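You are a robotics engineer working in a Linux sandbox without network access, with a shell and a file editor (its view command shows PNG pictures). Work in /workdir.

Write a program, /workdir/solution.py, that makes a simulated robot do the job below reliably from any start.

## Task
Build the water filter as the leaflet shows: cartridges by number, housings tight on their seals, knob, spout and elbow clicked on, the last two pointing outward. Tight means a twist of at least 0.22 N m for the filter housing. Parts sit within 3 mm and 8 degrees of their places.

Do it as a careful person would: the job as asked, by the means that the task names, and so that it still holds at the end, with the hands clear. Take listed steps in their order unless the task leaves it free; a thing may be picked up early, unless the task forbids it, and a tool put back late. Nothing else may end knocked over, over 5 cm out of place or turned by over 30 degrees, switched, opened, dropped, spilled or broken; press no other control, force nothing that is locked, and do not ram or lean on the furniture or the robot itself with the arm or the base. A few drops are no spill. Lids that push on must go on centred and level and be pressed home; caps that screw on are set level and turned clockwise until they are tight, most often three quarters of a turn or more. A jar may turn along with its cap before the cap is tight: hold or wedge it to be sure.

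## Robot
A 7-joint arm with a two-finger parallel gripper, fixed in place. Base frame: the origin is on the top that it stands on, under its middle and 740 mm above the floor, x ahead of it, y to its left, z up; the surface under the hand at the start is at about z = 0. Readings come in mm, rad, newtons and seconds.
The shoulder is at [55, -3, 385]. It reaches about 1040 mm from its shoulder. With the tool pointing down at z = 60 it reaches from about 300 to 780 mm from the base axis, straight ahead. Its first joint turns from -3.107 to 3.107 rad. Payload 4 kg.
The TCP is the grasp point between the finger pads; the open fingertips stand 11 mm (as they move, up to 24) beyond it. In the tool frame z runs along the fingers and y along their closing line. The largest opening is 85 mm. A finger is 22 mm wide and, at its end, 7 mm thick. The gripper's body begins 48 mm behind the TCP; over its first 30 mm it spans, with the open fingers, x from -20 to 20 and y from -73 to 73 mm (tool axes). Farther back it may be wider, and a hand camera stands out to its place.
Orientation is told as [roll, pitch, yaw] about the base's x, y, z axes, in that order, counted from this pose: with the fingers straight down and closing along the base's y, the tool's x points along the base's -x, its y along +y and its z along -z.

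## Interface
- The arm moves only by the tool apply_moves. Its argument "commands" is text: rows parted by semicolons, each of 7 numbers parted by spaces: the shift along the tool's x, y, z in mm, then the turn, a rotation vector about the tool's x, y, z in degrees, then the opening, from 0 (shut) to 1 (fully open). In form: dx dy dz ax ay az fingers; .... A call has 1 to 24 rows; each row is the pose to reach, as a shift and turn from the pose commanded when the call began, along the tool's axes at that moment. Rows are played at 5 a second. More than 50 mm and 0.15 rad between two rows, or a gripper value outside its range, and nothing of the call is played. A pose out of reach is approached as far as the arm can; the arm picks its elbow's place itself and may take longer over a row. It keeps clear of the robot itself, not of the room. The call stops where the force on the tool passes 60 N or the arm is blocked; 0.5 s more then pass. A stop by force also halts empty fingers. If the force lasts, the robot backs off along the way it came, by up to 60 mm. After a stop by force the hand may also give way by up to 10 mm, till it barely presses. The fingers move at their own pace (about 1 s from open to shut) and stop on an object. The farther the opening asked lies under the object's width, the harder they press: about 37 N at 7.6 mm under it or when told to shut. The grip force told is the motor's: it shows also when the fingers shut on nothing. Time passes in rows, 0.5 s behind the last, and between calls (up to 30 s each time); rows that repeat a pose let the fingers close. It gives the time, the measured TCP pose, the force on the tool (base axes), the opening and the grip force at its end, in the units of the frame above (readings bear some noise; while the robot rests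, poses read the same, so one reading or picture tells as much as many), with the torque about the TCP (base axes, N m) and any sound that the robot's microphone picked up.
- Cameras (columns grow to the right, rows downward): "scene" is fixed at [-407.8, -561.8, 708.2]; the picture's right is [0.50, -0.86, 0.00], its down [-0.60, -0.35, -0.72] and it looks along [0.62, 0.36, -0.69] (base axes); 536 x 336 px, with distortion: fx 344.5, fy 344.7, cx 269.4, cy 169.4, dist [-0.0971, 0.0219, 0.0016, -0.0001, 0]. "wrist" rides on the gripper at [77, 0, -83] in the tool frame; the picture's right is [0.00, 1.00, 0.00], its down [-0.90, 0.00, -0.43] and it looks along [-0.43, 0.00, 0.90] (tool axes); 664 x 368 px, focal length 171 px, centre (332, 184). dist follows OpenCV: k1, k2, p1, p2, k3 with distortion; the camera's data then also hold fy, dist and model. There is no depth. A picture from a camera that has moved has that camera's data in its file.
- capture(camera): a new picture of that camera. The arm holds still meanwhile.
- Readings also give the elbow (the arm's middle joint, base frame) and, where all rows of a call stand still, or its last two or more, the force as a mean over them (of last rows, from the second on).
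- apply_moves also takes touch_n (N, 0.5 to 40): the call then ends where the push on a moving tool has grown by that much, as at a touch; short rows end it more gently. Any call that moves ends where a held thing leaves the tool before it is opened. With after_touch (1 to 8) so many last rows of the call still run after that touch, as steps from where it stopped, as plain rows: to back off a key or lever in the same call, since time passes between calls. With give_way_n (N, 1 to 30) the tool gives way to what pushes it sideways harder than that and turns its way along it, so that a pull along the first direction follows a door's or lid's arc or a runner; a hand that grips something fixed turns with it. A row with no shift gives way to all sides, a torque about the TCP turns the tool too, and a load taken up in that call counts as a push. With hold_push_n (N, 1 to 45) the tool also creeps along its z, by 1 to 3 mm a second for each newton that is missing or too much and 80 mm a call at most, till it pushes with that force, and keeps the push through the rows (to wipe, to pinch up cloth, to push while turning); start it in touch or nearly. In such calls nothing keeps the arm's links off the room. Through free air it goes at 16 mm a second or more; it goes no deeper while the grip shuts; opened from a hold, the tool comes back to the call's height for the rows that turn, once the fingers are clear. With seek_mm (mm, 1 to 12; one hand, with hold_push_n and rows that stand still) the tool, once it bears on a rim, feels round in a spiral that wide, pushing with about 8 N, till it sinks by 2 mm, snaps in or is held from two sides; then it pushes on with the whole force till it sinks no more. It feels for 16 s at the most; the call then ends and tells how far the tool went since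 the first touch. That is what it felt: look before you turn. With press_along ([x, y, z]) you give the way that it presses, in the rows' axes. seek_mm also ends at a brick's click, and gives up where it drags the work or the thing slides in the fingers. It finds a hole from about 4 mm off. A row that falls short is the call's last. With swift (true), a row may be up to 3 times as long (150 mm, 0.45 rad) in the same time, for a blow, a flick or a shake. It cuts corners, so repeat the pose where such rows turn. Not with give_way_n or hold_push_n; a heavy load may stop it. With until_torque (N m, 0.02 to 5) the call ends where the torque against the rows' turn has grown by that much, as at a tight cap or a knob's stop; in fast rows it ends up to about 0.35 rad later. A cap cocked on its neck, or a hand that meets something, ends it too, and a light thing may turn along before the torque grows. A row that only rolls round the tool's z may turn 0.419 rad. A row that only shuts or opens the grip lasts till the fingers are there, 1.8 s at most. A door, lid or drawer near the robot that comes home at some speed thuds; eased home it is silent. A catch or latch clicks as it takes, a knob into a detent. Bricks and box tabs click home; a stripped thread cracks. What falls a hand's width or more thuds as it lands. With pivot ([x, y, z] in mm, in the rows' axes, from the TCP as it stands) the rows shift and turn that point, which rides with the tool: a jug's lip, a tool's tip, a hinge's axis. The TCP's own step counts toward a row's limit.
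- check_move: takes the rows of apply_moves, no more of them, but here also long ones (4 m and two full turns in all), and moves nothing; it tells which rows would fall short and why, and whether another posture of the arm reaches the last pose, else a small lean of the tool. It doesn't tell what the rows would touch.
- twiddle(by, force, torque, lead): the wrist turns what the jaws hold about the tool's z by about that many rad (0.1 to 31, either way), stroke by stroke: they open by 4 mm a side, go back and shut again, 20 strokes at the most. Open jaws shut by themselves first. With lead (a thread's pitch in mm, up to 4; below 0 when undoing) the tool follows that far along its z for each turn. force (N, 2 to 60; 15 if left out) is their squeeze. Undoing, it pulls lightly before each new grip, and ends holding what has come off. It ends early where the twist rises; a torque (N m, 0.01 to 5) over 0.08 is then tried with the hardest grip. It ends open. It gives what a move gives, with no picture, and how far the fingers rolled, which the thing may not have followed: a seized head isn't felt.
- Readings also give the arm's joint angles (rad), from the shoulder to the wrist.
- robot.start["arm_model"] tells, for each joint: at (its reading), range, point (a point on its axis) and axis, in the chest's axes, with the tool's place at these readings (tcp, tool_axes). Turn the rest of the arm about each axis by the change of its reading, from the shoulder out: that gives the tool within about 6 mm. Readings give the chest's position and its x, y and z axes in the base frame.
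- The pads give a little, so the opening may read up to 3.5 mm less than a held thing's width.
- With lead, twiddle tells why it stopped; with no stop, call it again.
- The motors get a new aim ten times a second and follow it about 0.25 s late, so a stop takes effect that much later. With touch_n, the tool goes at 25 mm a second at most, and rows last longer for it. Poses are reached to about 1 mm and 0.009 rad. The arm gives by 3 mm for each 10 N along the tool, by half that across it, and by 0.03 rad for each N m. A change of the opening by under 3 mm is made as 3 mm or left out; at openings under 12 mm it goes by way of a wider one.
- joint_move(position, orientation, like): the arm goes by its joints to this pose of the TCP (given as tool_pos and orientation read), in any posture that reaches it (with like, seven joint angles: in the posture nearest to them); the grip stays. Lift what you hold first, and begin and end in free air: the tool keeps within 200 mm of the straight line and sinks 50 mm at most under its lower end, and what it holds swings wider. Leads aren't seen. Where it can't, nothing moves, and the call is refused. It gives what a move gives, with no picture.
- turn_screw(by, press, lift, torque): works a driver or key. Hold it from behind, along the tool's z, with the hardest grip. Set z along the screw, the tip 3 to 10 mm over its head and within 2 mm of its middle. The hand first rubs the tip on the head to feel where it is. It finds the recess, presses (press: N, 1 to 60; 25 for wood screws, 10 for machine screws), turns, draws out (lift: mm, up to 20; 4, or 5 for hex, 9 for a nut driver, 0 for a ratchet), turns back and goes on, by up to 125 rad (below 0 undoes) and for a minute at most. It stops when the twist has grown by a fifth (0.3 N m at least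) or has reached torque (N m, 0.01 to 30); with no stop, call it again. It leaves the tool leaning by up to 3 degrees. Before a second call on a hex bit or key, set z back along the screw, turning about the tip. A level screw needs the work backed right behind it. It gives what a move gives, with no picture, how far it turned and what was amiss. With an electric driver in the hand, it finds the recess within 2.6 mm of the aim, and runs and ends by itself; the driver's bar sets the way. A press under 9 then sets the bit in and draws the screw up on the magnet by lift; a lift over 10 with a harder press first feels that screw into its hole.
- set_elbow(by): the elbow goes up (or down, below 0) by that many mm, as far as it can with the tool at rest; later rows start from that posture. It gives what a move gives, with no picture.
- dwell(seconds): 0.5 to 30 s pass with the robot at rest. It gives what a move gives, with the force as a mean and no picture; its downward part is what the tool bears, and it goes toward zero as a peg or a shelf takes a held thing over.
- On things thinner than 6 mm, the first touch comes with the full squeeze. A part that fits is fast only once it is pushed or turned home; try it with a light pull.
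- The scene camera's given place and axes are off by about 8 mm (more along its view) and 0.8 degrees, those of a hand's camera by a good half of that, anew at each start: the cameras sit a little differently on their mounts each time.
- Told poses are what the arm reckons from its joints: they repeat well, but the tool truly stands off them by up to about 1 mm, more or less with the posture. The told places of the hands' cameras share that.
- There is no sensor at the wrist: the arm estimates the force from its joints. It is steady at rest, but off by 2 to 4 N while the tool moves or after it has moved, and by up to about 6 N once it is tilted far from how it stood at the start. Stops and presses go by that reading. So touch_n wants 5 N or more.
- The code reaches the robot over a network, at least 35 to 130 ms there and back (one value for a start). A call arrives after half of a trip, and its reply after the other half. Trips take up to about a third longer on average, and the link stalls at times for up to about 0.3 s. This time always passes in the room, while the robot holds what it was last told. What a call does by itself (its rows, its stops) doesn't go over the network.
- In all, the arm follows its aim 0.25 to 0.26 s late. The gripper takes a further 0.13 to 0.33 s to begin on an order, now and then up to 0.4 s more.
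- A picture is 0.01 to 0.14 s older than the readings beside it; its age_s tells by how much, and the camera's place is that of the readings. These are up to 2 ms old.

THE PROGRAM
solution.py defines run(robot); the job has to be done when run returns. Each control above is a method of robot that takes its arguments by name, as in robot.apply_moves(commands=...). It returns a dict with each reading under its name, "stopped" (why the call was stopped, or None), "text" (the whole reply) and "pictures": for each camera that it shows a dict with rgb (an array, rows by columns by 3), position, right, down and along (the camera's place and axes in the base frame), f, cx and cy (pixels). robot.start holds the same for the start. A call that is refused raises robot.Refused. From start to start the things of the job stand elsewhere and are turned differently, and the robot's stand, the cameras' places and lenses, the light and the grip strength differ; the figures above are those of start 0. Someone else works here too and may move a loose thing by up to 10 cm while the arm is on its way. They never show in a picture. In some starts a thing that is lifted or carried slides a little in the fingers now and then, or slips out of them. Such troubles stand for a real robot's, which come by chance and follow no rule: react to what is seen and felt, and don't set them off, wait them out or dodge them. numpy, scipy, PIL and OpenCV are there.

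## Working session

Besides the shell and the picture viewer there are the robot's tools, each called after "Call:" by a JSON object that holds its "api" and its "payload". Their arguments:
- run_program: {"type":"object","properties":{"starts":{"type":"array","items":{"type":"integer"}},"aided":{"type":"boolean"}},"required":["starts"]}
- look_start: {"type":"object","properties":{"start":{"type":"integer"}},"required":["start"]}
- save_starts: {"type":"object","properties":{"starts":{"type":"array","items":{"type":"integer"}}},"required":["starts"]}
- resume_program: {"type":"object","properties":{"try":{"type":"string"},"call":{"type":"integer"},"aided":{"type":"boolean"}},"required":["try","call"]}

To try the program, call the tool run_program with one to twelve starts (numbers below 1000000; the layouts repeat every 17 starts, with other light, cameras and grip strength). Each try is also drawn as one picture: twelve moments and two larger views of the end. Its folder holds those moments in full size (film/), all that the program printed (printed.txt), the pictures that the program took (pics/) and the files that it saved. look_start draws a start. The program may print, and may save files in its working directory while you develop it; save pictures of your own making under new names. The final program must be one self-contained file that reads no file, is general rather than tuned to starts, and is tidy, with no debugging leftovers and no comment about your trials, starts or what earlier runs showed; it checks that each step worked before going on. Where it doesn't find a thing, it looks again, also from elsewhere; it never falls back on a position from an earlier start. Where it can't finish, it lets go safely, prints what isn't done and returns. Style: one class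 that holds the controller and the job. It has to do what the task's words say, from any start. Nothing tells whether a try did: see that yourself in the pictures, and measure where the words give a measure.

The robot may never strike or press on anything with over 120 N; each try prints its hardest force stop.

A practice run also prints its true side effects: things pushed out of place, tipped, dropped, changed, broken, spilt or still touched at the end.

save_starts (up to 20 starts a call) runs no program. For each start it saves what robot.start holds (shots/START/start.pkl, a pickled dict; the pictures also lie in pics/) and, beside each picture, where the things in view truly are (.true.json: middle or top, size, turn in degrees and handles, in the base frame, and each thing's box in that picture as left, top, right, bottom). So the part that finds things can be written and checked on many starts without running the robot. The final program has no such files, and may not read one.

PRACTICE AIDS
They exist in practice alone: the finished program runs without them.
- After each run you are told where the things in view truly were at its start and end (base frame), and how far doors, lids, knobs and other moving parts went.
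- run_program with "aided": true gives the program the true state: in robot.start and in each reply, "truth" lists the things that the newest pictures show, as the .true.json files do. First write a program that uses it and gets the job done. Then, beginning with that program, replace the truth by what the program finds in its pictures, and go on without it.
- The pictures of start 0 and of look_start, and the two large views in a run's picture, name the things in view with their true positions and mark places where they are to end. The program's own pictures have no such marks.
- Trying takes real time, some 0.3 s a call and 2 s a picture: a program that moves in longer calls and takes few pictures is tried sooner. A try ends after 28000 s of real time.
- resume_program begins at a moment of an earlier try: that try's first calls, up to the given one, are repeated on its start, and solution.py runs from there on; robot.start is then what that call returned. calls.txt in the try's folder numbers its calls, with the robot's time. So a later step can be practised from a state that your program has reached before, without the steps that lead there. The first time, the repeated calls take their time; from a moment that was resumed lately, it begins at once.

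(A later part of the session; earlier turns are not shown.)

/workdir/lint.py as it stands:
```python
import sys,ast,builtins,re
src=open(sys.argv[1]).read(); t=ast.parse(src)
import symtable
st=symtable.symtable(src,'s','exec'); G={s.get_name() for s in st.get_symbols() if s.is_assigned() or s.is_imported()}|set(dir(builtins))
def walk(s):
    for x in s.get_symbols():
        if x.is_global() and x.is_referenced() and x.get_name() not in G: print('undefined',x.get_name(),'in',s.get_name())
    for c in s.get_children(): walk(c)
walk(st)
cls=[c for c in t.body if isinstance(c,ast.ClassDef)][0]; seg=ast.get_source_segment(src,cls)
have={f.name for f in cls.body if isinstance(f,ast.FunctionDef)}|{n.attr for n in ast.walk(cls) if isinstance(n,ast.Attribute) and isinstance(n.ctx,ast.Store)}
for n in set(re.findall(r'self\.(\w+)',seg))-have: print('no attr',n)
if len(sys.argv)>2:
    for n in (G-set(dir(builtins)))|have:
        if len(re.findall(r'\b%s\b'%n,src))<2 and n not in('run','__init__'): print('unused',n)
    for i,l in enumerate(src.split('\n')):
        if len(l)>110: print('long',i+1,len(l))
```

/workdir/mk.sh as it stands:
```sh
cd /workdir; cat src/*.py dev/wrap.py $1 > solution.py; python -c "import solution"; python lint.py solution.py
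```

Call:
{"api": "run_program", "payload": {"starts": [400,401,402,403,404,405,406,407,408,409]}}

```text
start 400: the program ran to its end; ended at 915 s after 382 calls; force stops 0; side effects: none; picture: runs/049_start400/film.png
truly, at the start (base frame, mm): water filter base middle [389.0, 65.0, 34.0], turned -126.0 degrees; housing seal middle [607.0, 40.0, 19.0], turned -134.0 degrees; sediment cartridge middle [704.0, 120.0, 50.0], turned -148.0 degrees; housing seal middle [545.0, -25.0, 19.0], turned -134.0 degrees; carbon cartridge middle [572.0, 249.0, 50.0], turned 33.0 degrees; housing seal middle [483.0, -90.0, 19.0], turned -134.0 degrees; mineral cartridge middle [766.0, 201.0, 50.0], turned 72.0 degrees; filter housing middle [204.0, -100.0, 58.0], turned -151.0 degrees; filter housing middle [281.0, -153.0, 58.0], turned -137.0 degrees; filter housing middle [311.0, -294.0, 58.0], turned -7.0 degrees; gooseneck spout middle [186.0, -212.0, 65.0], turned -112.0 degrees; inlet elbow middle [487.0, 313.0, 18.0], turned -111.0 degrees; flow knob middle [606.0, 177.0, 13.0], turned 83.0 degrees; leaflet middle [639.0, -155.0, 133.0], turned -133.0 degrees; seal rest middle [545.0, -25.0, 8.0], turned -134.0 degrees
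truly, at the end (base frame, mm): water filter base middle [388.0, 65.0, 34.0], turned -126.0 degrees; sediment cartridge middle [444.0, 130.0, 92.0], turned -148.0 degrees; carbon cartridge middle [395.0, 61.0, 92.0], turned 23.0 degrees; mineral cartridge middle [345.0, -9.0, 92.0], turned -158.0 degrees; filter housing middle [345.0, -9.0, 104.0], turned -68.0 degrees; filter housing middle [394.0, 60.0, 104.0], turned -74.0 degrees; filter housing middle [444.0, 129.0, 104.0], turned 34.0 degrees; gooseneck spout middle [312.0, -85.0, 107.0], turned -126.0 degrees; inlet elbow middle [484.0, 185.0, 60.0], turned -125.0 degrees; flow knob middle [281.0, -38.0, 55.0], turned -7.0 degrees; seal rest middle [542.0, -23.0, 8.0], turned -132.0 degrees; leaflet middle [639.0, -155.0, 133.0], turned -133.0 degrees

start 401: the program ran to its end; ended at 891 s after 374 calls; force stops 0; side effects: none; picture: runs/049_start401/film.png
truly, at the start (base frame, mm): water filter base middle [403.0, 78.0, 34.0], turned -145.0 degrees; housing seal middle [590.0, 14.0, 19.0], turned -135.0 degrees; sediment cartridge middle [633.0, 159.0, 50.0], turned -87.0 degrees; housing seal middle [526.0, -49.0, 19.0], turned -135.0 degrees; carbon cartridge middle [432.0, 289.0, 50.0], turned -162.0 degrees; housing seal middle [462.0, -113.0, 19.0], turned -135.0 degrees; mineral cartridge middle [619.0, 236.0, 50.0], turned 163.0 degrees; filter housing middle [215.0, -82.0, 58.0], turned -136.0 degrees; filter housing middle [386.0, -172.0, 58.0], turned -47.0 degrees; filter housing middle [311.0, -262.0, 58.0], turned -72.0 degrees; gooseneck spout middle [146.0, -175.0, 65.0], turned 93.0 degrees; inlet elbow middle [518.0, 270.0, 18.0], turned -140.0 degrees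; flow knob middle [702.0, 263.0, 13.0], turned 12.0 degrees; seal rest middle [526.0, -49.0, 8.0], turned -135.0 degrees; leaflet middle [647.0, -163.0, 133.0], turned -131.0 degrees
truly, at the end (base frame, mm): water filter base middle [401.0, 77.0, 34.0], turned -146.0 degrees; housing seal middle [475.0, 120.0, 45.0], turned -123.0 degrees; sediment cartridge middle [475.0, 119.0, 92.0], turned -138.0 degrees; housing seal middle [334.0, 23.0, 44.0], turned -168.0 degrees; carbon cartridge middle [406.0, 71.0, 92.0], turned 177.0 degrees; housing seal middle [406.0, 72.0, 45.0], turned -120.0 degrees; mineral cartridge middle [336.0, 23.0, 92.0], turned 142.0 degrees; filter housing middle [336.0, 23.0, 104.0], turned -107.0 degrees; filter housing middle [476.0, 119.0, 104.0], turned -35.0 degrees; filter housing middle [406.0, 71.0, 104.0], turned 1.0 degrees; gooseneck spout middle [279.0, -38.0, 107.0], turned -146.0 degrees; inlet elbow middle [532.0, 158.0, 60.0], turned -145.0 degrees; flow knob middle [265.0, 17.0, 55.0], turned 83.0 degrees; seal rest middle [526.0, -49.0, 8.0], turned -135.0 degrees; leaflet middle [647.0, -163.0, 133.0], turned -131.0 degrees

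start 402: the program ran to its end; ended at 1124 s after 461 calls; force stops 0; side effects: none; picture: runs/049_start402/film.png
truly, at the start (base frame, mm): water filter base middle [128.0, -239.0, 34.0], turned -141.0 degrees; housing seal middle [300.0, -285.0, 19.0], turned -134.0 degrees; sediment cartridge middle [300.0, -111.0, 50.0], turned -136.0 degrees; housing seal middle [237.0, -350.0, 19.0], turned -134.0 degrees; carbon cartridge middle [246.0, -9.0, 50.0], turned -134.0 degrees; housing seal middle [175.0, -414.0, 19.0], turned -134.0 degrees; mineral cartridge middle [391.0, -144.0, 50.0], turned -89.0 degrees; filter housing middle [-94.0, -434.0, 58.0], turned -139.0 degrees; filter housing middle [-42.0, -500.0, 58.0], turned -109.0 degrees; filter housing middle [154.0, -629.0, 58.0], turned 71.0 degrees; gooseneck spout middle [-166.0, -304.0, 65.0], turned 67.0 degrees; inlet elbow middle [329.0, -6.0, 18.0], turned -177.0 degrees; flow knob middle [370.0, -59.0, 13.0], turned 153.0 degrees; scrap tray middle [567.0, 72.0, 11.0], turned -135.0 degrees; leaflet middle [362.0, -442.0, 133.0], turned -138.0 degrees; new cartridge middle [484.0, 173.0, 41.0], turned 135.0 degrees
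truly, at the end (base frame, mm): water filter base middle [127.0, -238.0, 34.0], turned -141.0 degrees; housing seal middle [67.0, -298.0, 44.0], turned 134.0 degrees; sediment cartridge middle [198.0, -191.0, 92.0], turned -167.0 degrees; housing seal middle [132.0, -245.0, 44.0], turned -50.0 degrees; carbon cartridge middle [132.0, -245.0, 92.0], turned 124.0 degrees; mineral cartridge middle [66.0, -298.0, 92.0], turned -166.0 degrees; filter housing middle [132.0, -244.0, 104.0], turned 178.0 degrees; filter housing middle [199.0, -191.0, 104.0], turned -126.0 degrees; filter housing middle [66.0, -297.0, 104.0], turned 86.0 degrees; gooseneck spout middle [14.0, -362.0, 107.0], turned -141.0 degrees; inlet elbow middle [252.0, -148.0, 60.0], turned -141.0 degrees; flow knob middle [-3.0, -308.0, 55.0], turned 31.0 degrees; seal rest middle [237.0, -349.0, 8.0], turned -134.0 degrees; leaflet middle [362.0, -442.0, 133.0], turned -138.0 degrees
Trouble: the housing slipped out of the fingers
Trouble: the elbow does not sit as it should

start 403: the program ran to its end; ended at 1085 s after 453 calls; force stops 0; side effects: none; picture: runs/049_start403/film.png
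truly, at the start (base frame, mm): water filter base middle [237.0, 357.0, 34.0], turned -85.0 degrees; housing seal middle [398.0, 349.0, 19.0], turned -86.0 degrees; sediment cartridge middle [280.0, 586.0, 50.0], turned -75.0 degrees; housing seal middle [405.0, 259.0, 19.0], turned -86.0 degrees; carbon cartridge middle [185.0, 603.0, 50.0], turned -75.0 degrees; housing seal middle [412.0, 170.0, 19.0], turned -86.0 degrees; mineral cartridge middle [399.0, 562.0, 50.0], turned 71.0 degrees; filter housing middle [190.0, 112.0, 58.0], turned -70.0 degrees; filter housing middle [312.0, 100.0, 58.0], turned -148.0 degrees; filter housing middle [416.0, 20.0, 58.0], turned -87.0 degrees; gooseneck spout middle [241.0, -29.0, 65.0], turned -45.0 degrees; inlet elbow middle [287.0, 729.0, 18.0], turned -38.0 degrees; flow knob middle [267.0, 666.0, 13.0], turned -145.0 degrees
truly, at the end (base frame, mm): water filter base middle [236.0, 357.0, 34.0], turned -85.0 degrees; housing seal middle [237.0, 442.0, 44.0], turned -58.0 degrees; sediment cartridge middle [238.0, 442.0, 92.0], turned -55.0 degrees; housing seal middle [244.0, 357.0, 44.0], turned -70.0 degrees; carbon cartridge middle [244.0, 357.0, 92.0], turned -88.0 degrees; mineral cartridge middle [251.0, 273.0, 92.0], turned 70.0 degrees; filter housing middle [251.0, 273.0, 104.0], turned -40.0 degrees; filter housing middle [244.0, 357.0, 104.0], turned -119.0 degrees; filter housing middle [237.0, 442.0, 104.0], turned -18.0 degrees; gooseneck spout middle [275.0, 194.0, 107.0], turned -85.0 degrees; inlet elbow middle [232.0, 510.0, 60.0], turned -86.0 degrees; flow knob middle [221.0, 209.0, 55.0], turned -45.0 degrees; leaflet middle [562.0, 337.0, 133.0], turned -88.0 degrees
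Trouble: the seal slipped out of the fingers

start 404: the program ran to its end; ended at 917 s after 390 calls; force stops 0; side effects: none; picture: runs/049_start404/film.png
truly, at the start (base frame, mm): water filter base middle [420.0, -78.0, 34.0], turned -33.0 degrees; housing seal middle [456.0, 113.0, 19.0], turned -52.0 degrees; sediment cartridge middle [295.0, 144.0, 50.0], turned -154.0 degrees; housing seal middle [511.0, 42.0, 19.0], turned -52.0 degrees; carbon cartridge middle [233.0, 169.0, 50.0], turned -17.0 degrees; housing seal middle [566.0, -30.0, 19.0], turned -52.0 degrees; mineral cartridge middle [400.0, 256.0, 50.0], turned -52.0 degrees; filter housing middle [572.0, -274.0, 58.0], turned -37.0 degrees; filter housing middle [672.0, -170.0, 58.0], turned 49.0 degrees; filter housing middle [815.0, -218.0, 58.0], turned 55.0 degrees; gooseneck spout middle [699.0, -266.0, 65.0], turned 102.0 degrees; inlet elbow middle [145.0, 117.0, 18.0], turned 166.0 degrees; flow knob middle [336.0, 270.0, 13.0], turned 139.0 degrees; leaflet middle [658.0, 120.0, 133.0], turned -45.0 degrees; seal rest middle [511.0, 42.0, 8.0], turned -52.0 degrees
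truly, at the end (base frame, mm): water filter base middle [417.0, -78.0, 34.0], turned -33.0 degrees; housing seal middle [420.0, -72.0, 44.0], turned -54.0 degrees; sediment cartridge middle [350.0, -26.0, 92.0], turned -154.0 degrees; housing seal middle [349.0, -26.0, 44.0], turned -52.0 degrees; carbon cartridge middle [421.0, -72.0, 92.0], turned -76.0 degrees; mineral cartridge middle [492.0, -118.0, 92.0], turned -102.0 degrees; filter housing middle [350.0, -25.0, 104.0], turned -50.0 degrees; filter housing middle [421.0, -72.0, 104.0], turned 55.0 degrees; filter housing middle [492.0, -118.0, 104.0], turned 1.0 degrees; gooseneck spout middle [569.0, -147.0, 107.0], turned -34.0 degrees; inlet elbow middle [292.0, 12.0, 60.0], turned -33.0 degrees; flow knob middle [524.0, -181.0, 55.0], turned 29.0 degrees; seal rest middle [511.0, 41.0, 8.0], turned -52.0 degrees

start 405: the program ran to its end; ended at 885 s after 372 calls; force stops 0; side effects: none; picture: runs/049_start405/film.png
truly, at the start (base frame, mm): water filter base middle [329.0, -285.0, 34.0], turned -180.0 degrees; housing seal middle [394.0, -402.0, 19.0], turned -178.0 degrees; sediment cartridge middle [579.0, -236.0, 50.0], turned 141.0 degrees; housing seal middle [304.0, -405.0, 19.0], turned -178.0 degrees; carbon cartridge middle [425.0, -151.0, 50.0], turned 46.0 degrees; housing seal middle [214.0, -409.0, 19.0], turned -178.0 degrees; mineral cartridge middle [570.0, -393.0, 50.0], turned 8.0 degrees; filter housing middle [190.0, -144.0, 58.0], turned 157.0 degrees; filter housing middle [66.0, -182.0, 58.0], turned -142.0 degrees; filter housing middle [79.0, -422.0, 58.0], turned -46.0 degrees; gooseneck spout middle [-36.0, -165.0, 65.0], turned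 -151.0 degrees; inlet elbow middle [586.0, -326.0, 18.0], turned 87.0 degrees; flow knob middle [726.0, -198.0, 13.0], turned 21.0 degrees; seal rest middle [304.0, -405.0, 8.0], turned -178.0 degrees; new cartridge middle [865.0, -220.0, 41.0], turned 90.0 degrees
truly, at the end (base frame, mm): water filter base middle [330.0, -284.0, 34.0], turned -180.0 degrees; housing seal middle [414.0, -292.0, 45.0], turned 172.0 degrees; sediment cartridge middle [415.0, -292.0, 92.0], turned 117.0 degrees; housing seal middle [245.0, -292.0, 45.0], turned -157.0 degrees; carbon cartridge middle [330.0, -292.0, 92.0], turned 23.0 degrees; housing seal middle [330.0, -292.0, 45.0], turned -157.0 degrees; mineral cartridge middle [245.0, -292.0, 92.0], turned 7.0 degrees; filter housing middle [330.0, -292.0, 104.0], turned 161.0 degrees; filter housing middle [245.0, -292.0, 104.0], turned -71.0 degrees; filter housing middle [415.0, -292.0, 104.0], turned -14.0 degrees; gooseneck spout middle [164.0, -310.0, 107.0], turned -179.0 degrees; inlet elbow middle [483.0, -292.0, 60.0], turned 179.0 degrees; flow knob middle [184.0, -257.0, 55.0], turned -118.0 degrees; leaflet middle [388.0, -576.0, 133.0], turned -178.0 degrees; seal rest middle [304.0, -405.0, 8.0], turned -178.0 degrees

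start 406: the program ran to its end; ended at 914 s after 385 calls; force stops 0; side effects: none; picture: runs/049_start406/film.png
truly, at the start (base frame, mm): water filter base middle [417.0, 31.0, 34.0], turned -136.0 degrees; housing seal middle [584.0, 48.0, 19.0], turned -130.0 degrees; sediment cartridge middle [538.0, 266.0, 50.0], turned 143.0 degrees; housing seal middle [527.0, -21.0, 19.0], turned -130.0 degrees; carbon cartridge middle [490.0, 307.0, 50.0], turned -46.0 degrees; housing seal middle [469.0, -90.0, 19.0], turned -130.0 degrees; mineral cartridge middle [761.0, 120.0, 50.0], turned -95.0 degrees; filter housing middle [198.0, -94.0, 58.0], turned -77.0 degrees; filter housing middle [253.0, -184.0, 58.0], turned -144.0 degrees; filter housing middle [338.0, -223.0, 58.0], turned -34.0 degrees; gooseneck spout middle [127.0, -185.0, 65.0], turned -172.0 degrees; inlet elbow middle [681.0, 409.0, 18.0], turned -130.0 degrees; flow knob middle [690.0, 228.0, 13.0], turned 76.0 degrees; seal rest middle [527.0, -21.0, 8.0], turned -130.0 degrees; leaflet middle [631.0, -178.0, 133.0], turned -137.0 degrees
truly, at the end (base frame, mm): water filter base middle [415.0, 31.0, 34.0], turned -137.0 degrees; sediment cartridge middle [482.0, 84.0, 92.0], turned -177.0 degrees; carbon cartridge middle [421.0, 26.0, 92.0], turned -77.0 degrees; mineral cartridge middle [359.0, -33.0, 92.0], turned -106.0 degrees; filter housing middle [359.0, -33.0, 104.0], turned 4.0 degrees; filter housing middle [421.0, 25.0, 104.0], turned -78.0 degrees; filter housing middle [483.0, 84.0, 104.0], turned 46.0 degrees; gooseneck spout middle [313.0, -102.0, 107.0], turned -135.0 degrees; inlet elbow middle [532.0, 131.0, 60.0], turned -136.0 degrees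; flow knob middle [291.0, -49.0, 55.0], turned 24.0 degrees; seal rest middle [527.0, -22.0, 8.0], turned -130.0 degrees; leaflet middle [631.0, -178.0, 133.0], turned -137.0 degrees

start 407: the program ran to its end; ended at 1029 s after 440 calls; force stops 0; side effects: none; picture: runs/049_start407/film.png
truly, at the start (base frame, mm): water filter base middle [165.0, -219.0, 34.0], turned -133.0 degrees; housing seal middle [309.0, -251.0, 19.0], turned -132.0 degrees; sediment cartridge middle [285.0, -3.0, 50.0], turned -143.0 degrees; housing seal middle [248.0, -317.0, 19.0], turned -132.0 degrees; carbon cartridge middle [363.0, -31.0, 50.0], turned 28.0 degrees; housing seal middle [188.0, -384.0, 19.0], turned -132.0 degrees; mineral cartridge middle [386.0, -176.0, 50.0], turned -48.0 degrees; filter housing middle [-1.0, -188.0, 58.0], turned 180.0 degrees; filter housing middle [-73.0, -325.0, 58.0], turned -130.0 degrees; filter housing middle [69.0, -562.0, 58.0], turned -135.0 degrees; gooseneck spout middle [-189.0, -337.0, 65.0], turned 144.0 degrees; inlet elbow middle [401.0, 50.0, 18.0], turned -83.0 degrees; flow knob middle [514.0, -78.0, 13.0], turned -16.0 degrees; leaflet middle [394.0, -402.0, 133.0], turned -132.0 degrees; scrap tray middle [567.0, 72.0, 11.0], turned -135.0 degrees
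truly, at the end (base frame, mm): water filter base middle [164.0, -218.0, 34.0], turned -133.0 degrees; housing seal middle [111.0, -285.0, 45.0], turned -133.0 degrees; sediment cartridge middle [227.0, -161.0, 92.0], turned 177.0 degrees; housing seal middle [169.0, -223.0, 44.0], turned -46.0 degrees; carbon cartridge middle [170.0, -223.0, 92.0], turned -62.0 degrees; housing seal middle [227.0, -160.0, 44.0], turned -28.0 degrees; mineral cartridge middle [112.0, -286.0, 92.0], turned -138.0 degrees; filter housing middle [112.0, -286.0, 104.0], turned -177.0 degrees; filter housing middle [227.0, -161.0, 104.0], turned -83.0 degrees; filter housing middle [170.0, -223.0, 104.0], turned -158.0 degrees; gooseneck spout middle [70.0, -357.0, 107.0], turned -133.0 degrees; inlet elbow middle [274.0, -111.0, 60.0], turned -134.0 degrees; flow knob middle [45.0, -307.0, 55.0], turned -163.0 degrees; seal rest middle [248.0, -317.0, 8.0], turned -132.0 degrees; leaflet middle [394.0, -402.0, 133.0], turned -132.0 degrees
Trouble: the fingers missed the knob

start 408: the program ran to its end; ended at 964 s after 401 calls; force stops 0; side effects: none; picture: runs/049_start408/film.png
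truly, at the start (base frame, mm): water filter base middle [110.0, -240.0, 34.0], turned -130.0 degrees; housing seal middle [247.0, -303.0, 19.0], turned -142.0 degrees; sediment cartridge middle [339.0, -265.0, 50.0], turned -129.0 degrees; housing seal middle [176.0, -358.0, 19.0], turned -142.0 degrees; carbon cartridge middle [256.0, -44.0, 50.0], turned 142.0 degrees; housing seal middle [105.0, -413.0, 19.0], turned -142.0 degrees; mineral cartridge middle [369.0, -216.0, 50.0], turned 47.0 degrees; filter housing middle [-155.0, -346.0, 58.0], turned -48.0 degrees; filter housing middle [-21.0, -470.0, 58.0], turned -131.0 degrees; filter housing middle [52.0, -528.0, 58.0], turned -102.0 degrees; gooseneck spout middle [-95.0, -432.0, 65.0], turned 36.0 degrees; inlet elbow middle [399.0, -17.0, 18.0], turned 4.0 degrees; flow knob middle [305.0, -192.0, 13.0], turned -85.0 degrees; seal rest middle [176.0, -358.0, 8.0], turned -142.0 degrees; leaflet middle [281.0, -525.0, 133.0], turned -134.0 degrees
truly, at the end (base frame, mm): water filter base middle [109.0, -239.0, 34.0], turned -131.0 degrees; housing seal middle [170.0, -180.0, 44.0], turned -79.0 degrees; sediment cartridge middle [171.0, -180.0, 92.0], turned -81.0 degrees; carbon cartridge middle [115.0, -244.0, 92.0], turned 61.0 degrees; housing seal middle [60.0, -309.0, 45.0], turned -154.0 degrees; mineral cartridge middle [60.0, -309.0, 92.0], turned -14.0 degrees; filter housing middle [170.0, -180.0, 104.0], turned -6.0 degrees; filter housing middle [115.0, -244.0, 104.0], turned 175.0 degrees; filter housing middle [59.0, -308.0, 104.0], turned -120.0 degrees; gooseneck spout middle [21.0, -381.0, 107.0], turned -130.0 degrees; inlet elbow middle [215.0, -128.0, 60.0], turned -132.0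 degrees; flow knob middle [-7.0, -332.0, 55.0], turned 154.0 degrees; seal rest middle [178.0, -358.0, 8.0], turned -142.0 degrees

start 409: the program ran to its end; ended at 993 s after 416 calls; force stops 0; side effects: none; picture: runs/049_start409/film.png
truly, at the start (base frame, mm): water filter base middle [436.0, -77.0, 34.0], turned -49.0 degrees; housing seal middle [473.0, 58.0, 19.0], turned -46.0 degrees; sediment cartridge middle [328.0, 183.0, 50.0], turned -75.0 degrees; housing seal middle [535.0, -7.0, 19.0], turned -46.0 degrees; carbon cartridge middle [238.0, 28.0, 50.0], turned 37.0 degrees; housing seal middle [598.0, -72.0, 19.0], turned -46.0 degrees; mineral cartridge middle [402.0, 153.0, 50.0], turned 132.0 degrees; filter housing middle [441.0, -307.0, 58.0], turned -142.0 degrees; filter housing middle [653.0, -259.0, 58.0], turned -44.0 degrees; filter housing middle [742.0, -153.0, 58.0], turned -17.0 degrees; gooseneck spout middle [529.0, -436.0, 65.0], turned -152.0 degrees; inlet elbow middle [154.0, 224.0, 18.0], turned 155.0 degrees; flow knob middle [371.0, 231.0, 13.0], turned -34.0 degrees; leaflet middle [667.0, 147.0, 133.0], turned -45.0 degrees; seal rest middle [535.0, -7.0, 8.0], turned -46.0 degrees
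truly, at the end (base frame, mm): water filter base middle [436.0, -77.0, 34.0], turned -48.0 degrees; sediment cartridge middle [385.0, -8.0, 92.0], turned -85.0 degrees; carbon cartridge middle [442.0, -72.0, 92.0], turned 7.0 degrees; mineral cartridge middle [498.0, -135.0, 92.0], turned 92.0 degrees; filter housing middle [385.0, -8.0, 104.0], turned -99.0 degrees; filter housing middle [498.0, -135.0, 104.0], turned -62.0 degrees; filter housing middle [442.0, -72.0, 104.0], turned -38.0 degrees; gooseneck spout middle [565.0, -183.0, 107.0], turned -48.0 degrees; inlet elbow middle [339.0, 43.0, 60.0], turned -48.0 degrees; flow knob middle [512.0, -204.0, 55.0], turned -162.0 degrees; seal rest middle [535.0, -7.0, 8.0], turned -46.0 degrees; leaflet middle [667.0, 147.0, 133.0], turned -45.0 degrees
Trouble: the elbow does not sit as it should
```

Call:
{"api": "run_program", "payload": {"starts": [410,411,412,413,414,415,416]}}

```text
start 410: the program ran to its end; ended at 1740 s after 726 calls; force stops 0; side effects: none; picture: runs/050_start410/film.png
truly, at the start (base frame, mm): water filter base middle [357.0, -251.0, 34.0], turned -174.0 degrees; housing seal middle [478.0, -395.0, 19.0], turned 174.0 degrees; sediment cartridge middle [608.0, -287.0, 50.0], turned -55.0 degrees; housing seal middle [388.0, -386.0, 19.0], turned 174.0 degrees; carbon cartridge middle [602.0, -105.0, 50.0], turned -133.0 degrees; housing seal middle [299.0, -377.0, 19.0], turned 174.0 degrees; mineral cartridge middle [608.0, -353.0, 50.0], turned -113.0 degrees; filter housing middle [212.0, -91.0, 58.0], turned 58.0 degrees; filter housing middle [37.0, -246.0, 58.0], turned 149.0 degrees; filter housing middle [43.0, -366.0, 58.0], turned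 178.0 degrees; gooseneck spout middle [-28.0, -163.0, 65.0], turned -159.0 degrees; inlet elbow middle [754.0, -281.0, 18.0], turned 88.0 degrees; flow knob middle [716.0, -192.0, 13.0], turned -95.0 degrees; seal rest middle [388.0, -386.0, 8.0], turned 174.0 degrees; leaflet middle [322.0, -549.0, 133.0], turned -179.0 degrees
truly, at the end (base frame, mm): water filter base middle [355.0, -249.0, 34.0], turned -175.0 degrees; housing seal middle [355.0, -257.0, 45.0], turned -172.0 degrees; sediment cartridge middle [441.0, -249.0, 92.0], turned -16.0 degrees; housing seal middle [442.0, -248.0, 44.0], turned -177.0 degrees; carbon cartridge middle [357.0, -257.0, 92.0], turned -153.0 degrees; mineral cartridge middle [271.0, -265.0, 92.0], turned -113.0 degrees; filter housing middle [272.0, -265.0, 104.0], turned 74.0 degrees; filter housing middle [356.0, -257.0, 104.0], turned -139.0 degrees; filter housing middle [441.0, -249.0, 104.0], turned -151.0 degrees; gooseneck spout middle [193.0, -290.0, 107.0], turned -175.0 degrees; inlet elbow middle [509.0, -242.0, 60.0], turned -175.0 degrees; flow knob middle [208.0, -236.0, 55.0], turned 94.0 degrees; seal rest middle [389.0, -385.0, 8.0], turned 174.0 degrees; leaflet middle [322.0, -549.0, 133.0], turned -179.0 degrees
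Trouble: the spout slipped out of the fingers
Trouble: the spout slipped out of the fingers
Trouble: the hand cannot get at the spout
Trouble: the arm did not get where it should
Trouble: the spout slipped out of the fingers
Trouble: the elbow slipped out of the fingers
Trouble: the elbow slipped out of the fingers

start 411: the program ran to its end; ended at 903 s after 373 calls; force stops 0; side effects: none; picture: runs/050_start411/film.png
truly, at the start (base frame, mm): water filter base middle [495.0, -75.0, 34.0], turned -47.0 degrees; housing seal middle [490.0, 79.0, 19.0], turned -44.0 degrees; sediment cartridge middle [363.0, 173.0, 50.0], turned 138.0 degrees; housing seal middle [555.0, 17.0, 19.0], turned -44.0 degrees; carbon cartridge middle [237.0, -69.0, 50.0], turned 146.0 degrees; housing seal middle [620.0, -45.0, 19.0], turned -44.0 degrees; mineral cartridge middle [353.0, 252.0, 50.0], turned 160.0 degrees; filter housing middle [509.0, -351.0, 58.0], turned 58.0 degrees; filter housing middle [691.0, -280.0, 58.0], turned -84.0 degrees; filter housing middle [753.0, -210.0, 58.0], turned -135.0 degrees; gooseneck spout middle [597.0, -457.0, 65.0], turned 74.0 degrees; inlet elbow middle [246.0, 45.0, 18.0], turned -53.0 degrees; flow knob middle [270.0, 178.0, 13.0], turned -46.0 degrees; scrap tray middle [140.0, 355.0, 11.0], turned -45.0 degrees; leaflet middle [158.0, 656.0, 133.0], turned -45.0 degrees; leaflet middle [682.0, 110.0, 133.0], turned -49.0 degrees
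truly, at the end (base frame, mm): water filter base middle [495.0, -75.0, 34.0], turned -47.0 degrees; housing seal middle [559.0, -132.0, 45.0], turned 53.0 degrees; sediment cartridge middle [442.0, -7.0, 92.0], turned 78.0 degrees; carbon cartridge middle [501.0, -69.0, 92.0], turned 156.0 degrees; housing seal middle [442.0, -8.0, 45.0], turned 84.0 degrees; mineral cartridge middle [558.0, -131.0, 92.0], turned 100.0 degrees; filter housing middle [442.0, -7.0, 104.0], turned 80.0 degrees; filter housing middle [500.0, -69.0, 104.0], turned -128.0 degrees; filter housing middle [558.0, -131.0, 104.0], turned -163.0 degrees; gooseneck spout middle [627.0, -178.0, 107.0], turned -47.0 degrees; inlet elbow middle [396.0, 43.0, 60.0], turned -48.0 degrees; flow knob middle [575.0, -200.0, 55.0], turned -166.0 degrees; seal rest middle [560.0, 14.0, 8.0], turned -44.0 degrees; leaflet middle [682.0, 110.0, 133.0], turned -49.0 degrees

start 412: the program ran to its end; ended at 923 s after 401 calls; force stops 0; side effects: none; picture: runs/050_start412/film.png
truly, at the start (base frame, mm): water filter base middle [413.0, -97.0, 34.0], turned -39.0 degrees; housing seal middle [464.0, 77.0, 19.0], turned -51.0 degrees; sediment cartridge middle [370.0, 115.0, 50.0], turned 109.0 degrees; housing seal middle [520.0, 7.0, 19.0], turned -51.0 degrees; carbon cartridge middle [243.0, 50.0, 50.0], turned 76.0 degrees; housing seal middle [576.0, -64.0, 19.0], turned -51.0 degrees; mineral cartridge middle [297.0, 226.0, 50.0], turned 97.0 degrees; filter housing middle [583.0, -263.0, 58.0], turned -31.0 degrees; filter housing middle [667.0, -202.0, 58.0], turned -45.0 degrees; filter housing middle [754.0, -79.0, 58.0], turned 163.0 degrees; gooseneck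 spout middle [489.0, -393.0, 65.0], turned 39.0 degrees; inlet elbow middle [232.0, 134.0, 18.0], turned 32.0 degrees; flow knob middle [213.0, 269.0, 13.0], turned 36.0 degrees; scrap tray middle [140.0, 355.0, 11.0], turned -45.0 degrees; leaflet middle [610.0, 214.0, 133.0], turned -44.0 degrees; leaflet middle [158.0, 656.0, 133.0], turned -45.0 degrees
truly, at the end (base frame, mm): water filter base middle [412.0, -98.0, 34.0], turned -39.0 degrees; housing seal middle [416.0, -92.0, 44.0], turned -82.0 degrees; sediment cartridge middle [351.0, -38.0, 92.0], turned 79.0 degrees; carbon cartridge middle [417.0, -91.0, 92.0], turned 57.0 degrees; mineral cartridge middle [483.0, -145.0, 92.0], turned 37.0 degrees; filter housing middle [483.0, -145.0, 104.0], turned -44.0 degrees; filter housing middle [417.0, -92.0, 104.0], turned -54.0 degrees; filter housing middle [351.0, -38.0, 104.0], turned 156.0 degrees; gooseneck spout middle [557.0, -182.0, 107.0], turned -39.0 degrees; inlet elbow middle [298.0, 5.0, 60.0], turned -39.0 degrees; flow knob middle [508.0, -211.0, 55.0], turned -34.0 degrees; seal rest middle [520.0, 6.0, 8.0], turned -51.0 degrees; leaflet middle [610.0, 214.0, 133.0], turned -44.0 degrees

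start 413: the program ran to its end; ended at 909 s after 384 calls; force stops 0; side effects: none; picture: runs/050_start413/film.png
truly, at the start (base frame, mm): water filter base middle [65.0, -316.0, 34.0], turned -143.0 degrees; housing seal middle [196.0, -370.0, 19.0], turned -124.0 degrees; sediment cartridge middle [276.0, -336.0, 50.0], turned 71.0 degrees; housing seal middle [146.0, -444.0, 19.0], turned -124.0 degrees; carbon cartridge middle [183.0, -112.0, 50.0], turned -1.0 degrees; housing seal middle [95.0, -519.0, 19.0], turned -124.0 degrees; mineral cartridge middle [301.0, -222.0, 50.0], turned -54.0 degrees; filter housing middle [-264.0, -373.0, 58.0], turned -133.0 degrees; filter housing middle [-103.0, -513.0, 58.0], turned -62.0 degrees; filter housing middle [62.0, -651.0, 58.0], turned 164.0 degrees; gooseneck spout middle [-308.0, -471.0, 65.0], turned 111.0 degrees; inlet elbow middle [274.0, -128.0, 18.0], turned -44.0 degrees; flow knob middle [430.0, -259.0, 13.0], turned -19.0 degrees; seal rest middle [146.0, -444.0, 8.0], turned -124.0 degrees; leaflet middle [314.0, -520.0, 133.0], turned -135.0 degrees
truly, at the end (base frame, mm): water filter base middle [62.0, -311.0, 34.0], turned -144.0 degrees; sediment cartridge middle [135.0, -267.0, 92.0], turned 91.0 degrees; carbon cartridge middle [66.0, -318.0, 92.0], turned -71.0 degrees; mineral cartridge middle [-2.0, -367.0, 92.0], turned -114.0 degrees; filter housing middle [135.0, -267.0, 104.0], turned -96.0 degrees; filter housing middle [66.0, -317.0, 104.0], turned -79.0 degrees; filter housing middle [-2.0, -368.0, 104.0], turned 159.0 degrees; gooseneck spout middle [-56.0, -430.0, 107.0], turned -143.0 degrees; inlet elbow middle [190.0, -227.0, 60.0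], turned -144.0 degrees; flow knob middle [-72.0, -376.0, 55.0], turned 140.0 degrees; seal rest middle [142.0, -442.0, 8.0], turned -125.0 degrees; leaflet middle [314.0, -520.0, 133.0], turned -135.0 degrees

start 414: the program ran to its end; ended at 990 s after 420 calls; force stops 0; side effects: none; picture: runs/050_start414/film.png
truly, at the start (base frame, mm): water filter base middle [296.0, -129.0, 34.0], turned -92.0 degrees; housing seal middle [414.0, -86.0, 19.0], turned -94.0 degrees; sediment cartridge middle [310.0, 80.0, 50.0], turned -171.0 degrees; housing seal middle [408.0, -176.0, 19.0], turned -94.0 degrees; carbon cartridge middle [178.0, 94.0, 50.0], turned 159.0 degrees; housing seal middle [402.0, -266.0, 19.0], turned -94.0 degrees; mineral cartridge middle [499.0, 102.0, 50.0], turned 132.0 degrees; filter housing middle [120.0, -301.0, 58.0], turned 57.0 degrees; filter housing middle [251.0, -371.0, 58.0], turned -88.0 degrees; filter housing middle [396.0, -498.0, 58.0], turned 29.0 degrees; gooseneck spout middle [154.0, -386.0, 65.0], turned -170.0 degrees; inlet elbow middle [255.0, 200.0, 18.0], turned 102.0 degrees; flow knob middle [342.0, 144.0, 13.0], turned 160.0 degrees; leaflet middle [568.0, -158.0, 133.0], turned -87.0 degrees; seal rest middle [408.0, -176.0, 8.0], turned -94.0 degrees
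truly, at the end (base frame, mm): water filter base middle [294.0, -130.0, 34.0], turned -92.0 degrees; sediment cartridge middle [305.0, -45.0, 92.0], turned 157.0 degrees; carbon cartridge middle [302.0, -130.0, 92.0], turned 89.0 degrees; mineral cartridge middle [299.0, -215.0, 92.0], turned -43.0 degrees; filter housing middle [305.0, -45.0, 104.0], turned 112.0 degrees; filter housing middle [302.0, -130.0, 104.0], turned -116.0 degrees; filter housing middle [299.0, -215.0, 104.0], turned -27.0 degrees; gooseneck spout middle [314.0, -296.0, 107.0], turned -93.0 degrees; inlet elbow middle [308.0, 24.0, 60.0], turned -93.0 degrees; flow knob middle [262.0, -274.0, 55.0], turned 10.0 degrees; seal rest middle [409.0, -174.0, 8.0], turned -94.0 degrees; leaflet middle [568.0, -158.0, 133.0], turned -87.0 degrees

start 415: the program ran to its end; ended at 902 s after 378 calls; force stops 0; side effects: none; picture: runs/050_start415/film.png
truly, at the start (base frame, mm): water filter base middle [268.0, 264.0, 34.0], turned -103.0 degrees; housing seal middle [405.0, 304.0, 19.0], turned -90.0 degrees; sediment cartridge middle [275.0, 523.0, 50.0], turned -3.0 degrees; housing seal middle [405.0, 214.0, 19.0], turned -90.0 degrees; carbon cartridge middle [112.0, 491.0, 50.0], turned -161.0 degrees; housing seal middle [406.0, 124.0, 19.0], turned -90.0 degrees; mineral cartridge middle [396.0, 519.0, 50.0], turned 42.0 degrees; filter housing middle [189.0, 24.0, 58.0], turned 34.0 degrees; filter housing middle [303.0, -70.0, 58.0], turned 179.0 degrees; filter housing middle [389.0, -79.0, 58.0], turned 23.0 degrees; gooseneck spout middle [160.0, -111.0, 65.0], turned 102.0 degrees; inlet elbow middle [88.0, 565.0, 18.0], turned 82.0 degrees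; flow knob middle [499.0, 575.0, 13.0], turned -41.0 degrees; leaflet middle [586.0, 250.0, 133.0], turned -90.0 degrees; seal rest middle [405.0, 214.0, 8.0], turned -90.0 degrees
truly, at the end (base frame, mm): water filter base middle [265.0, 256.0, 34.0], turned -104.0 degrees; sediment cartridge middle [293.0, 337.0, 92.0], turned -14.0 degrees; carbon cartridge middle [273.0, 255.0, 92.0], turned 158.0 degrees; mineral cartridge middle [252.0, 172.0, 92.0], turned 32.0 degrees; filter housing middle [252.0, 172.0, 104.0], turned 74.0 degrees; filter housing middle [273.0, 254.0, 104.0], turned -94.0 degrees; filter housing middle [294.0, 337.0, 104.0], turned 92.0 degrees; gooseneck spout middle [250.0, 89.0, 107.0], turned -104.0 degrees; inlet elbow middle [311.0, 403.0, 60.0], turned -106.0 degrees; flow knob middle [203.0, 121.0, 55.0], turned 29.0 degrees; seal rest middle [406.0, 214.0, 8.0], turned -90.0 degrees; leaflet middle [586.0, 250.0, 133.0], turned -90.0 degrees

start 416: the program ran to its end; ended at 880 s after 366 calls; force stops 0; side effects: none; picture: runs/050_start416/film.png
truly, at the start (base frame, mm): water filter base middle [258.0, -225.0, 34.0], turned -85.0 degrees; housing seal middle [405.0, -186.0, 19.0], turned -93.0 degrees; sediment cartridge middle [292.0, 12.0, 50.0], turned -72.0 degrees; housing seal middle [401.0, -276.0, 19.0], turned -93.0 degrees; carbon cartridge middle [229.0, 71.0, 50.0], turned -159.0 degrees; housing seal middle [397.0, -366.0, 19.0], turned -93.0 degrees; mineral cartridge middle [443.0, -52.0, 50.0], turned -172.0 degrees; filter housing middle [140.0, -470.0, 58.0], turned -57.0 degrees; filter housing middle [343.0, -459.0, 58.0], turned -52.0 degrees; filter housing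 middle [417.0, -545.0, 58.0], turned -180.0 degrees; gooseneck spout middle [222.0, -563.0, 65.0], turned -136.0 degrees; inlet elbow middle [147.0, 37.0, 18.0], turned -62.0 degrees; flow knob middle [366.0, 109.0, 13.0], turned 77.0 degrees; seal rest middle [401.0, -276.0, 8.0], turned -93.0 degrees
truly, at the end (base frame, mm): water filter base middle [258.0, -225.0, 34.0], turned -85.0 degrees; housing seal middle [259.0, -139.0, 45.0], turned -17.0 degrees; sediment cartridge middle [258.0, -139.0, 92.0], turned -102.0 degrees; carbon cartridge middle [265.0, -223.0, 92.0], turned 127.0 degrees; mineral cartridge middle [273.0, -308.0, 92.0], turned 88.0 degrees; filter housing middle [266.0, -224.0, 104.0], turned -55.0 degrees; filter housing middle [258.0, -139.0, 104.0], turned -59.0 degrees; filter housing middle [273.0, -308.0, 104.0], turned 143.0 degrees; gooseneck spout middle [298.0, -387.0, 107.0], turned -86.0 degrees; inlet elbow middle [252.0, -71.0, 60.0], turned -85.0 degrees; seal rest middle [402.0, -276.0, 8.0], turned -93.0 degrees; leaflet middle [576.0, -217.0, 133.0], turned -90.0 degrees
```

View /workdir/runs/049_start402/film.png

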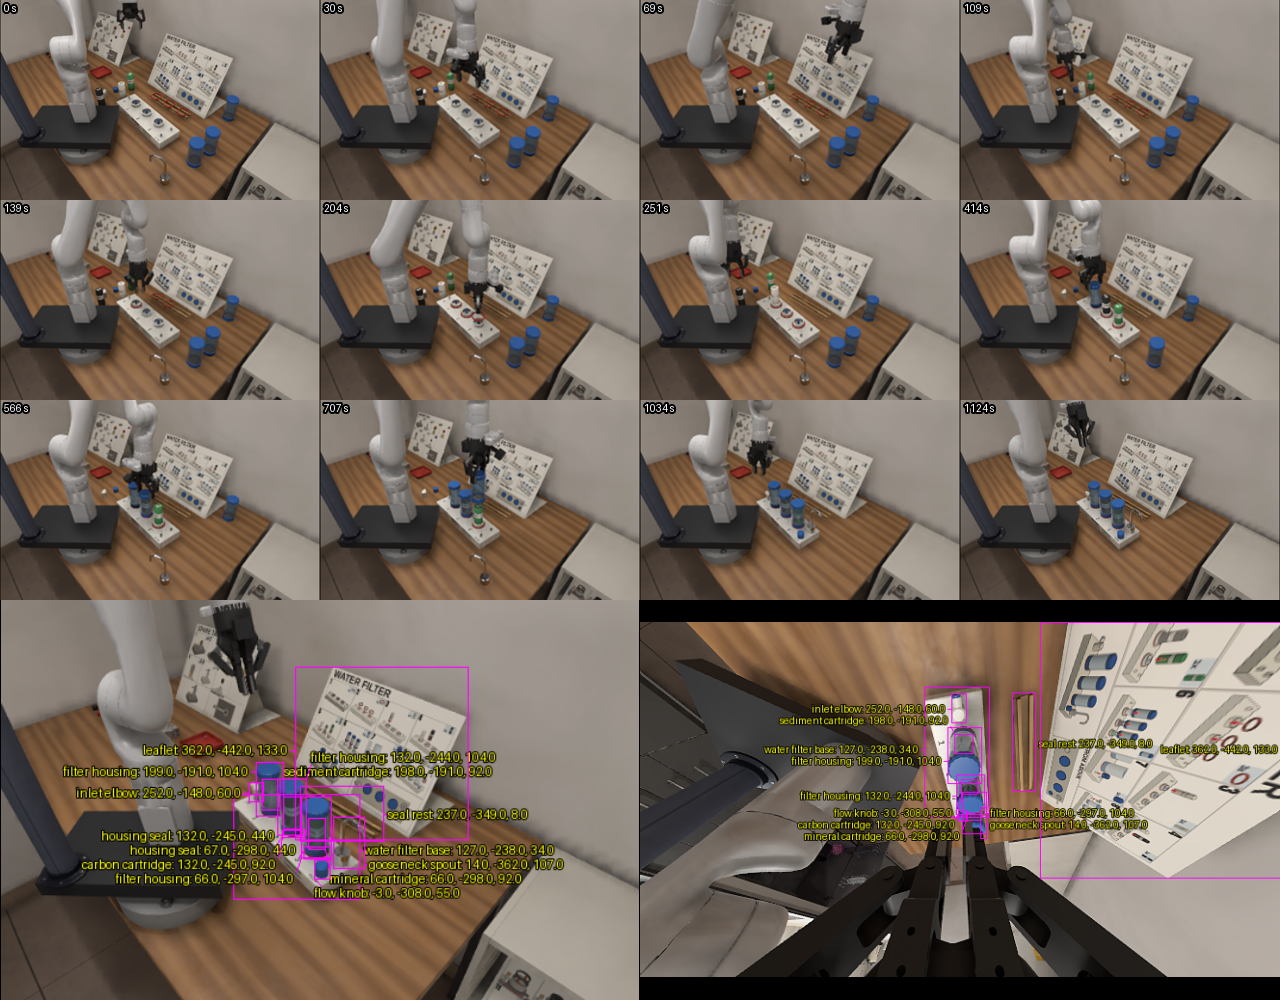

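```bash
cd /workdir && python - <<'E'
import glob,cv2,numpy as np
rows=[]
for d in ('050_start416','049_start403'):
    P=sorted(glob.glob(f'runs/{d}/pics/*wrist.png'))[-4:-2]; print(P)
    rows.append(np.hstack([cv2.imread(p) for p in P]))
cv2.imwrite('v/end_check.png',cv2.resize(np.vstack(rows),None,fx=1.2,fy=1.2,interpolation=cv2.INTER_CUBIC))
E
```

```text
['runs/050_start416/pics/393_wrist.png', 'runs/050_start416/pics/395_wrist.png']
['runs/049_start403/pics/483_wrist.png', 'runs/049_start403/pics/486_wrist.png']
```

View /workdir/v/end_check.png

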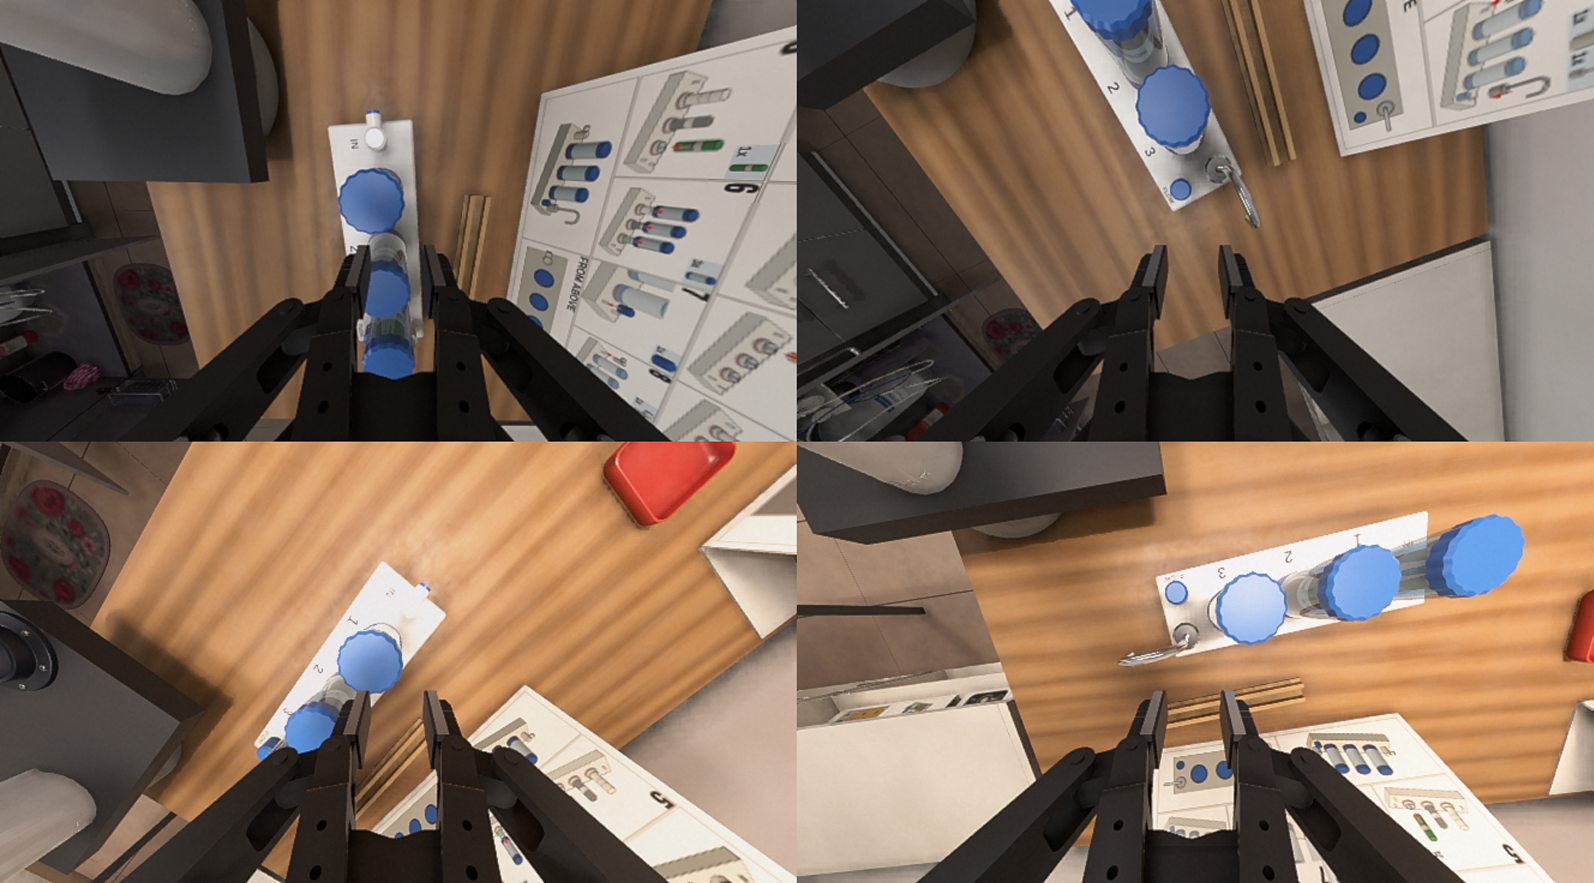

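View /workdir/runs/050_start410/film.png

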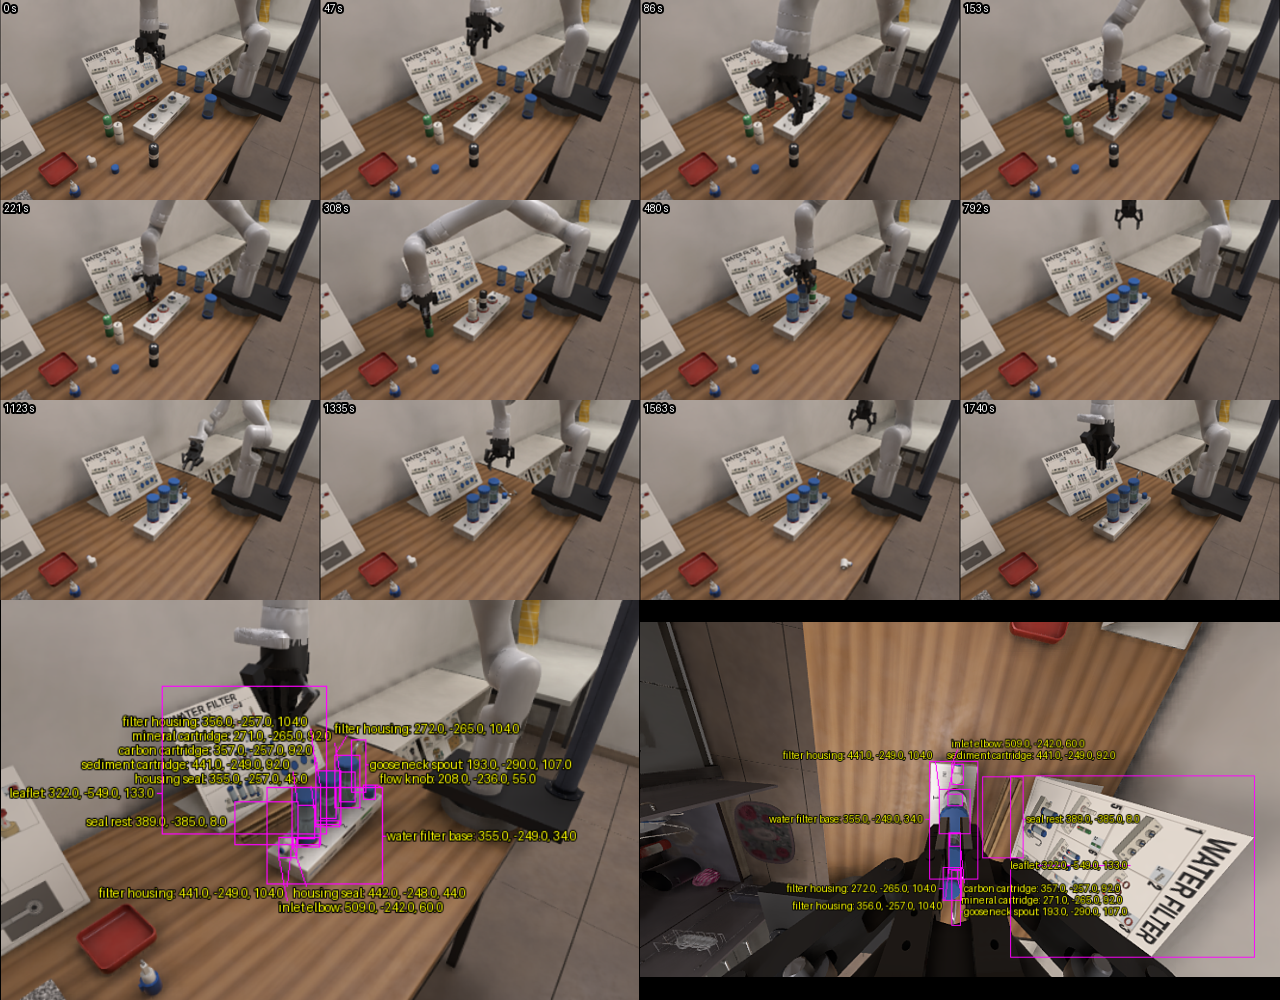

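```bash
cd /workdir && ./mk.sh
```

```text
(no output)
```

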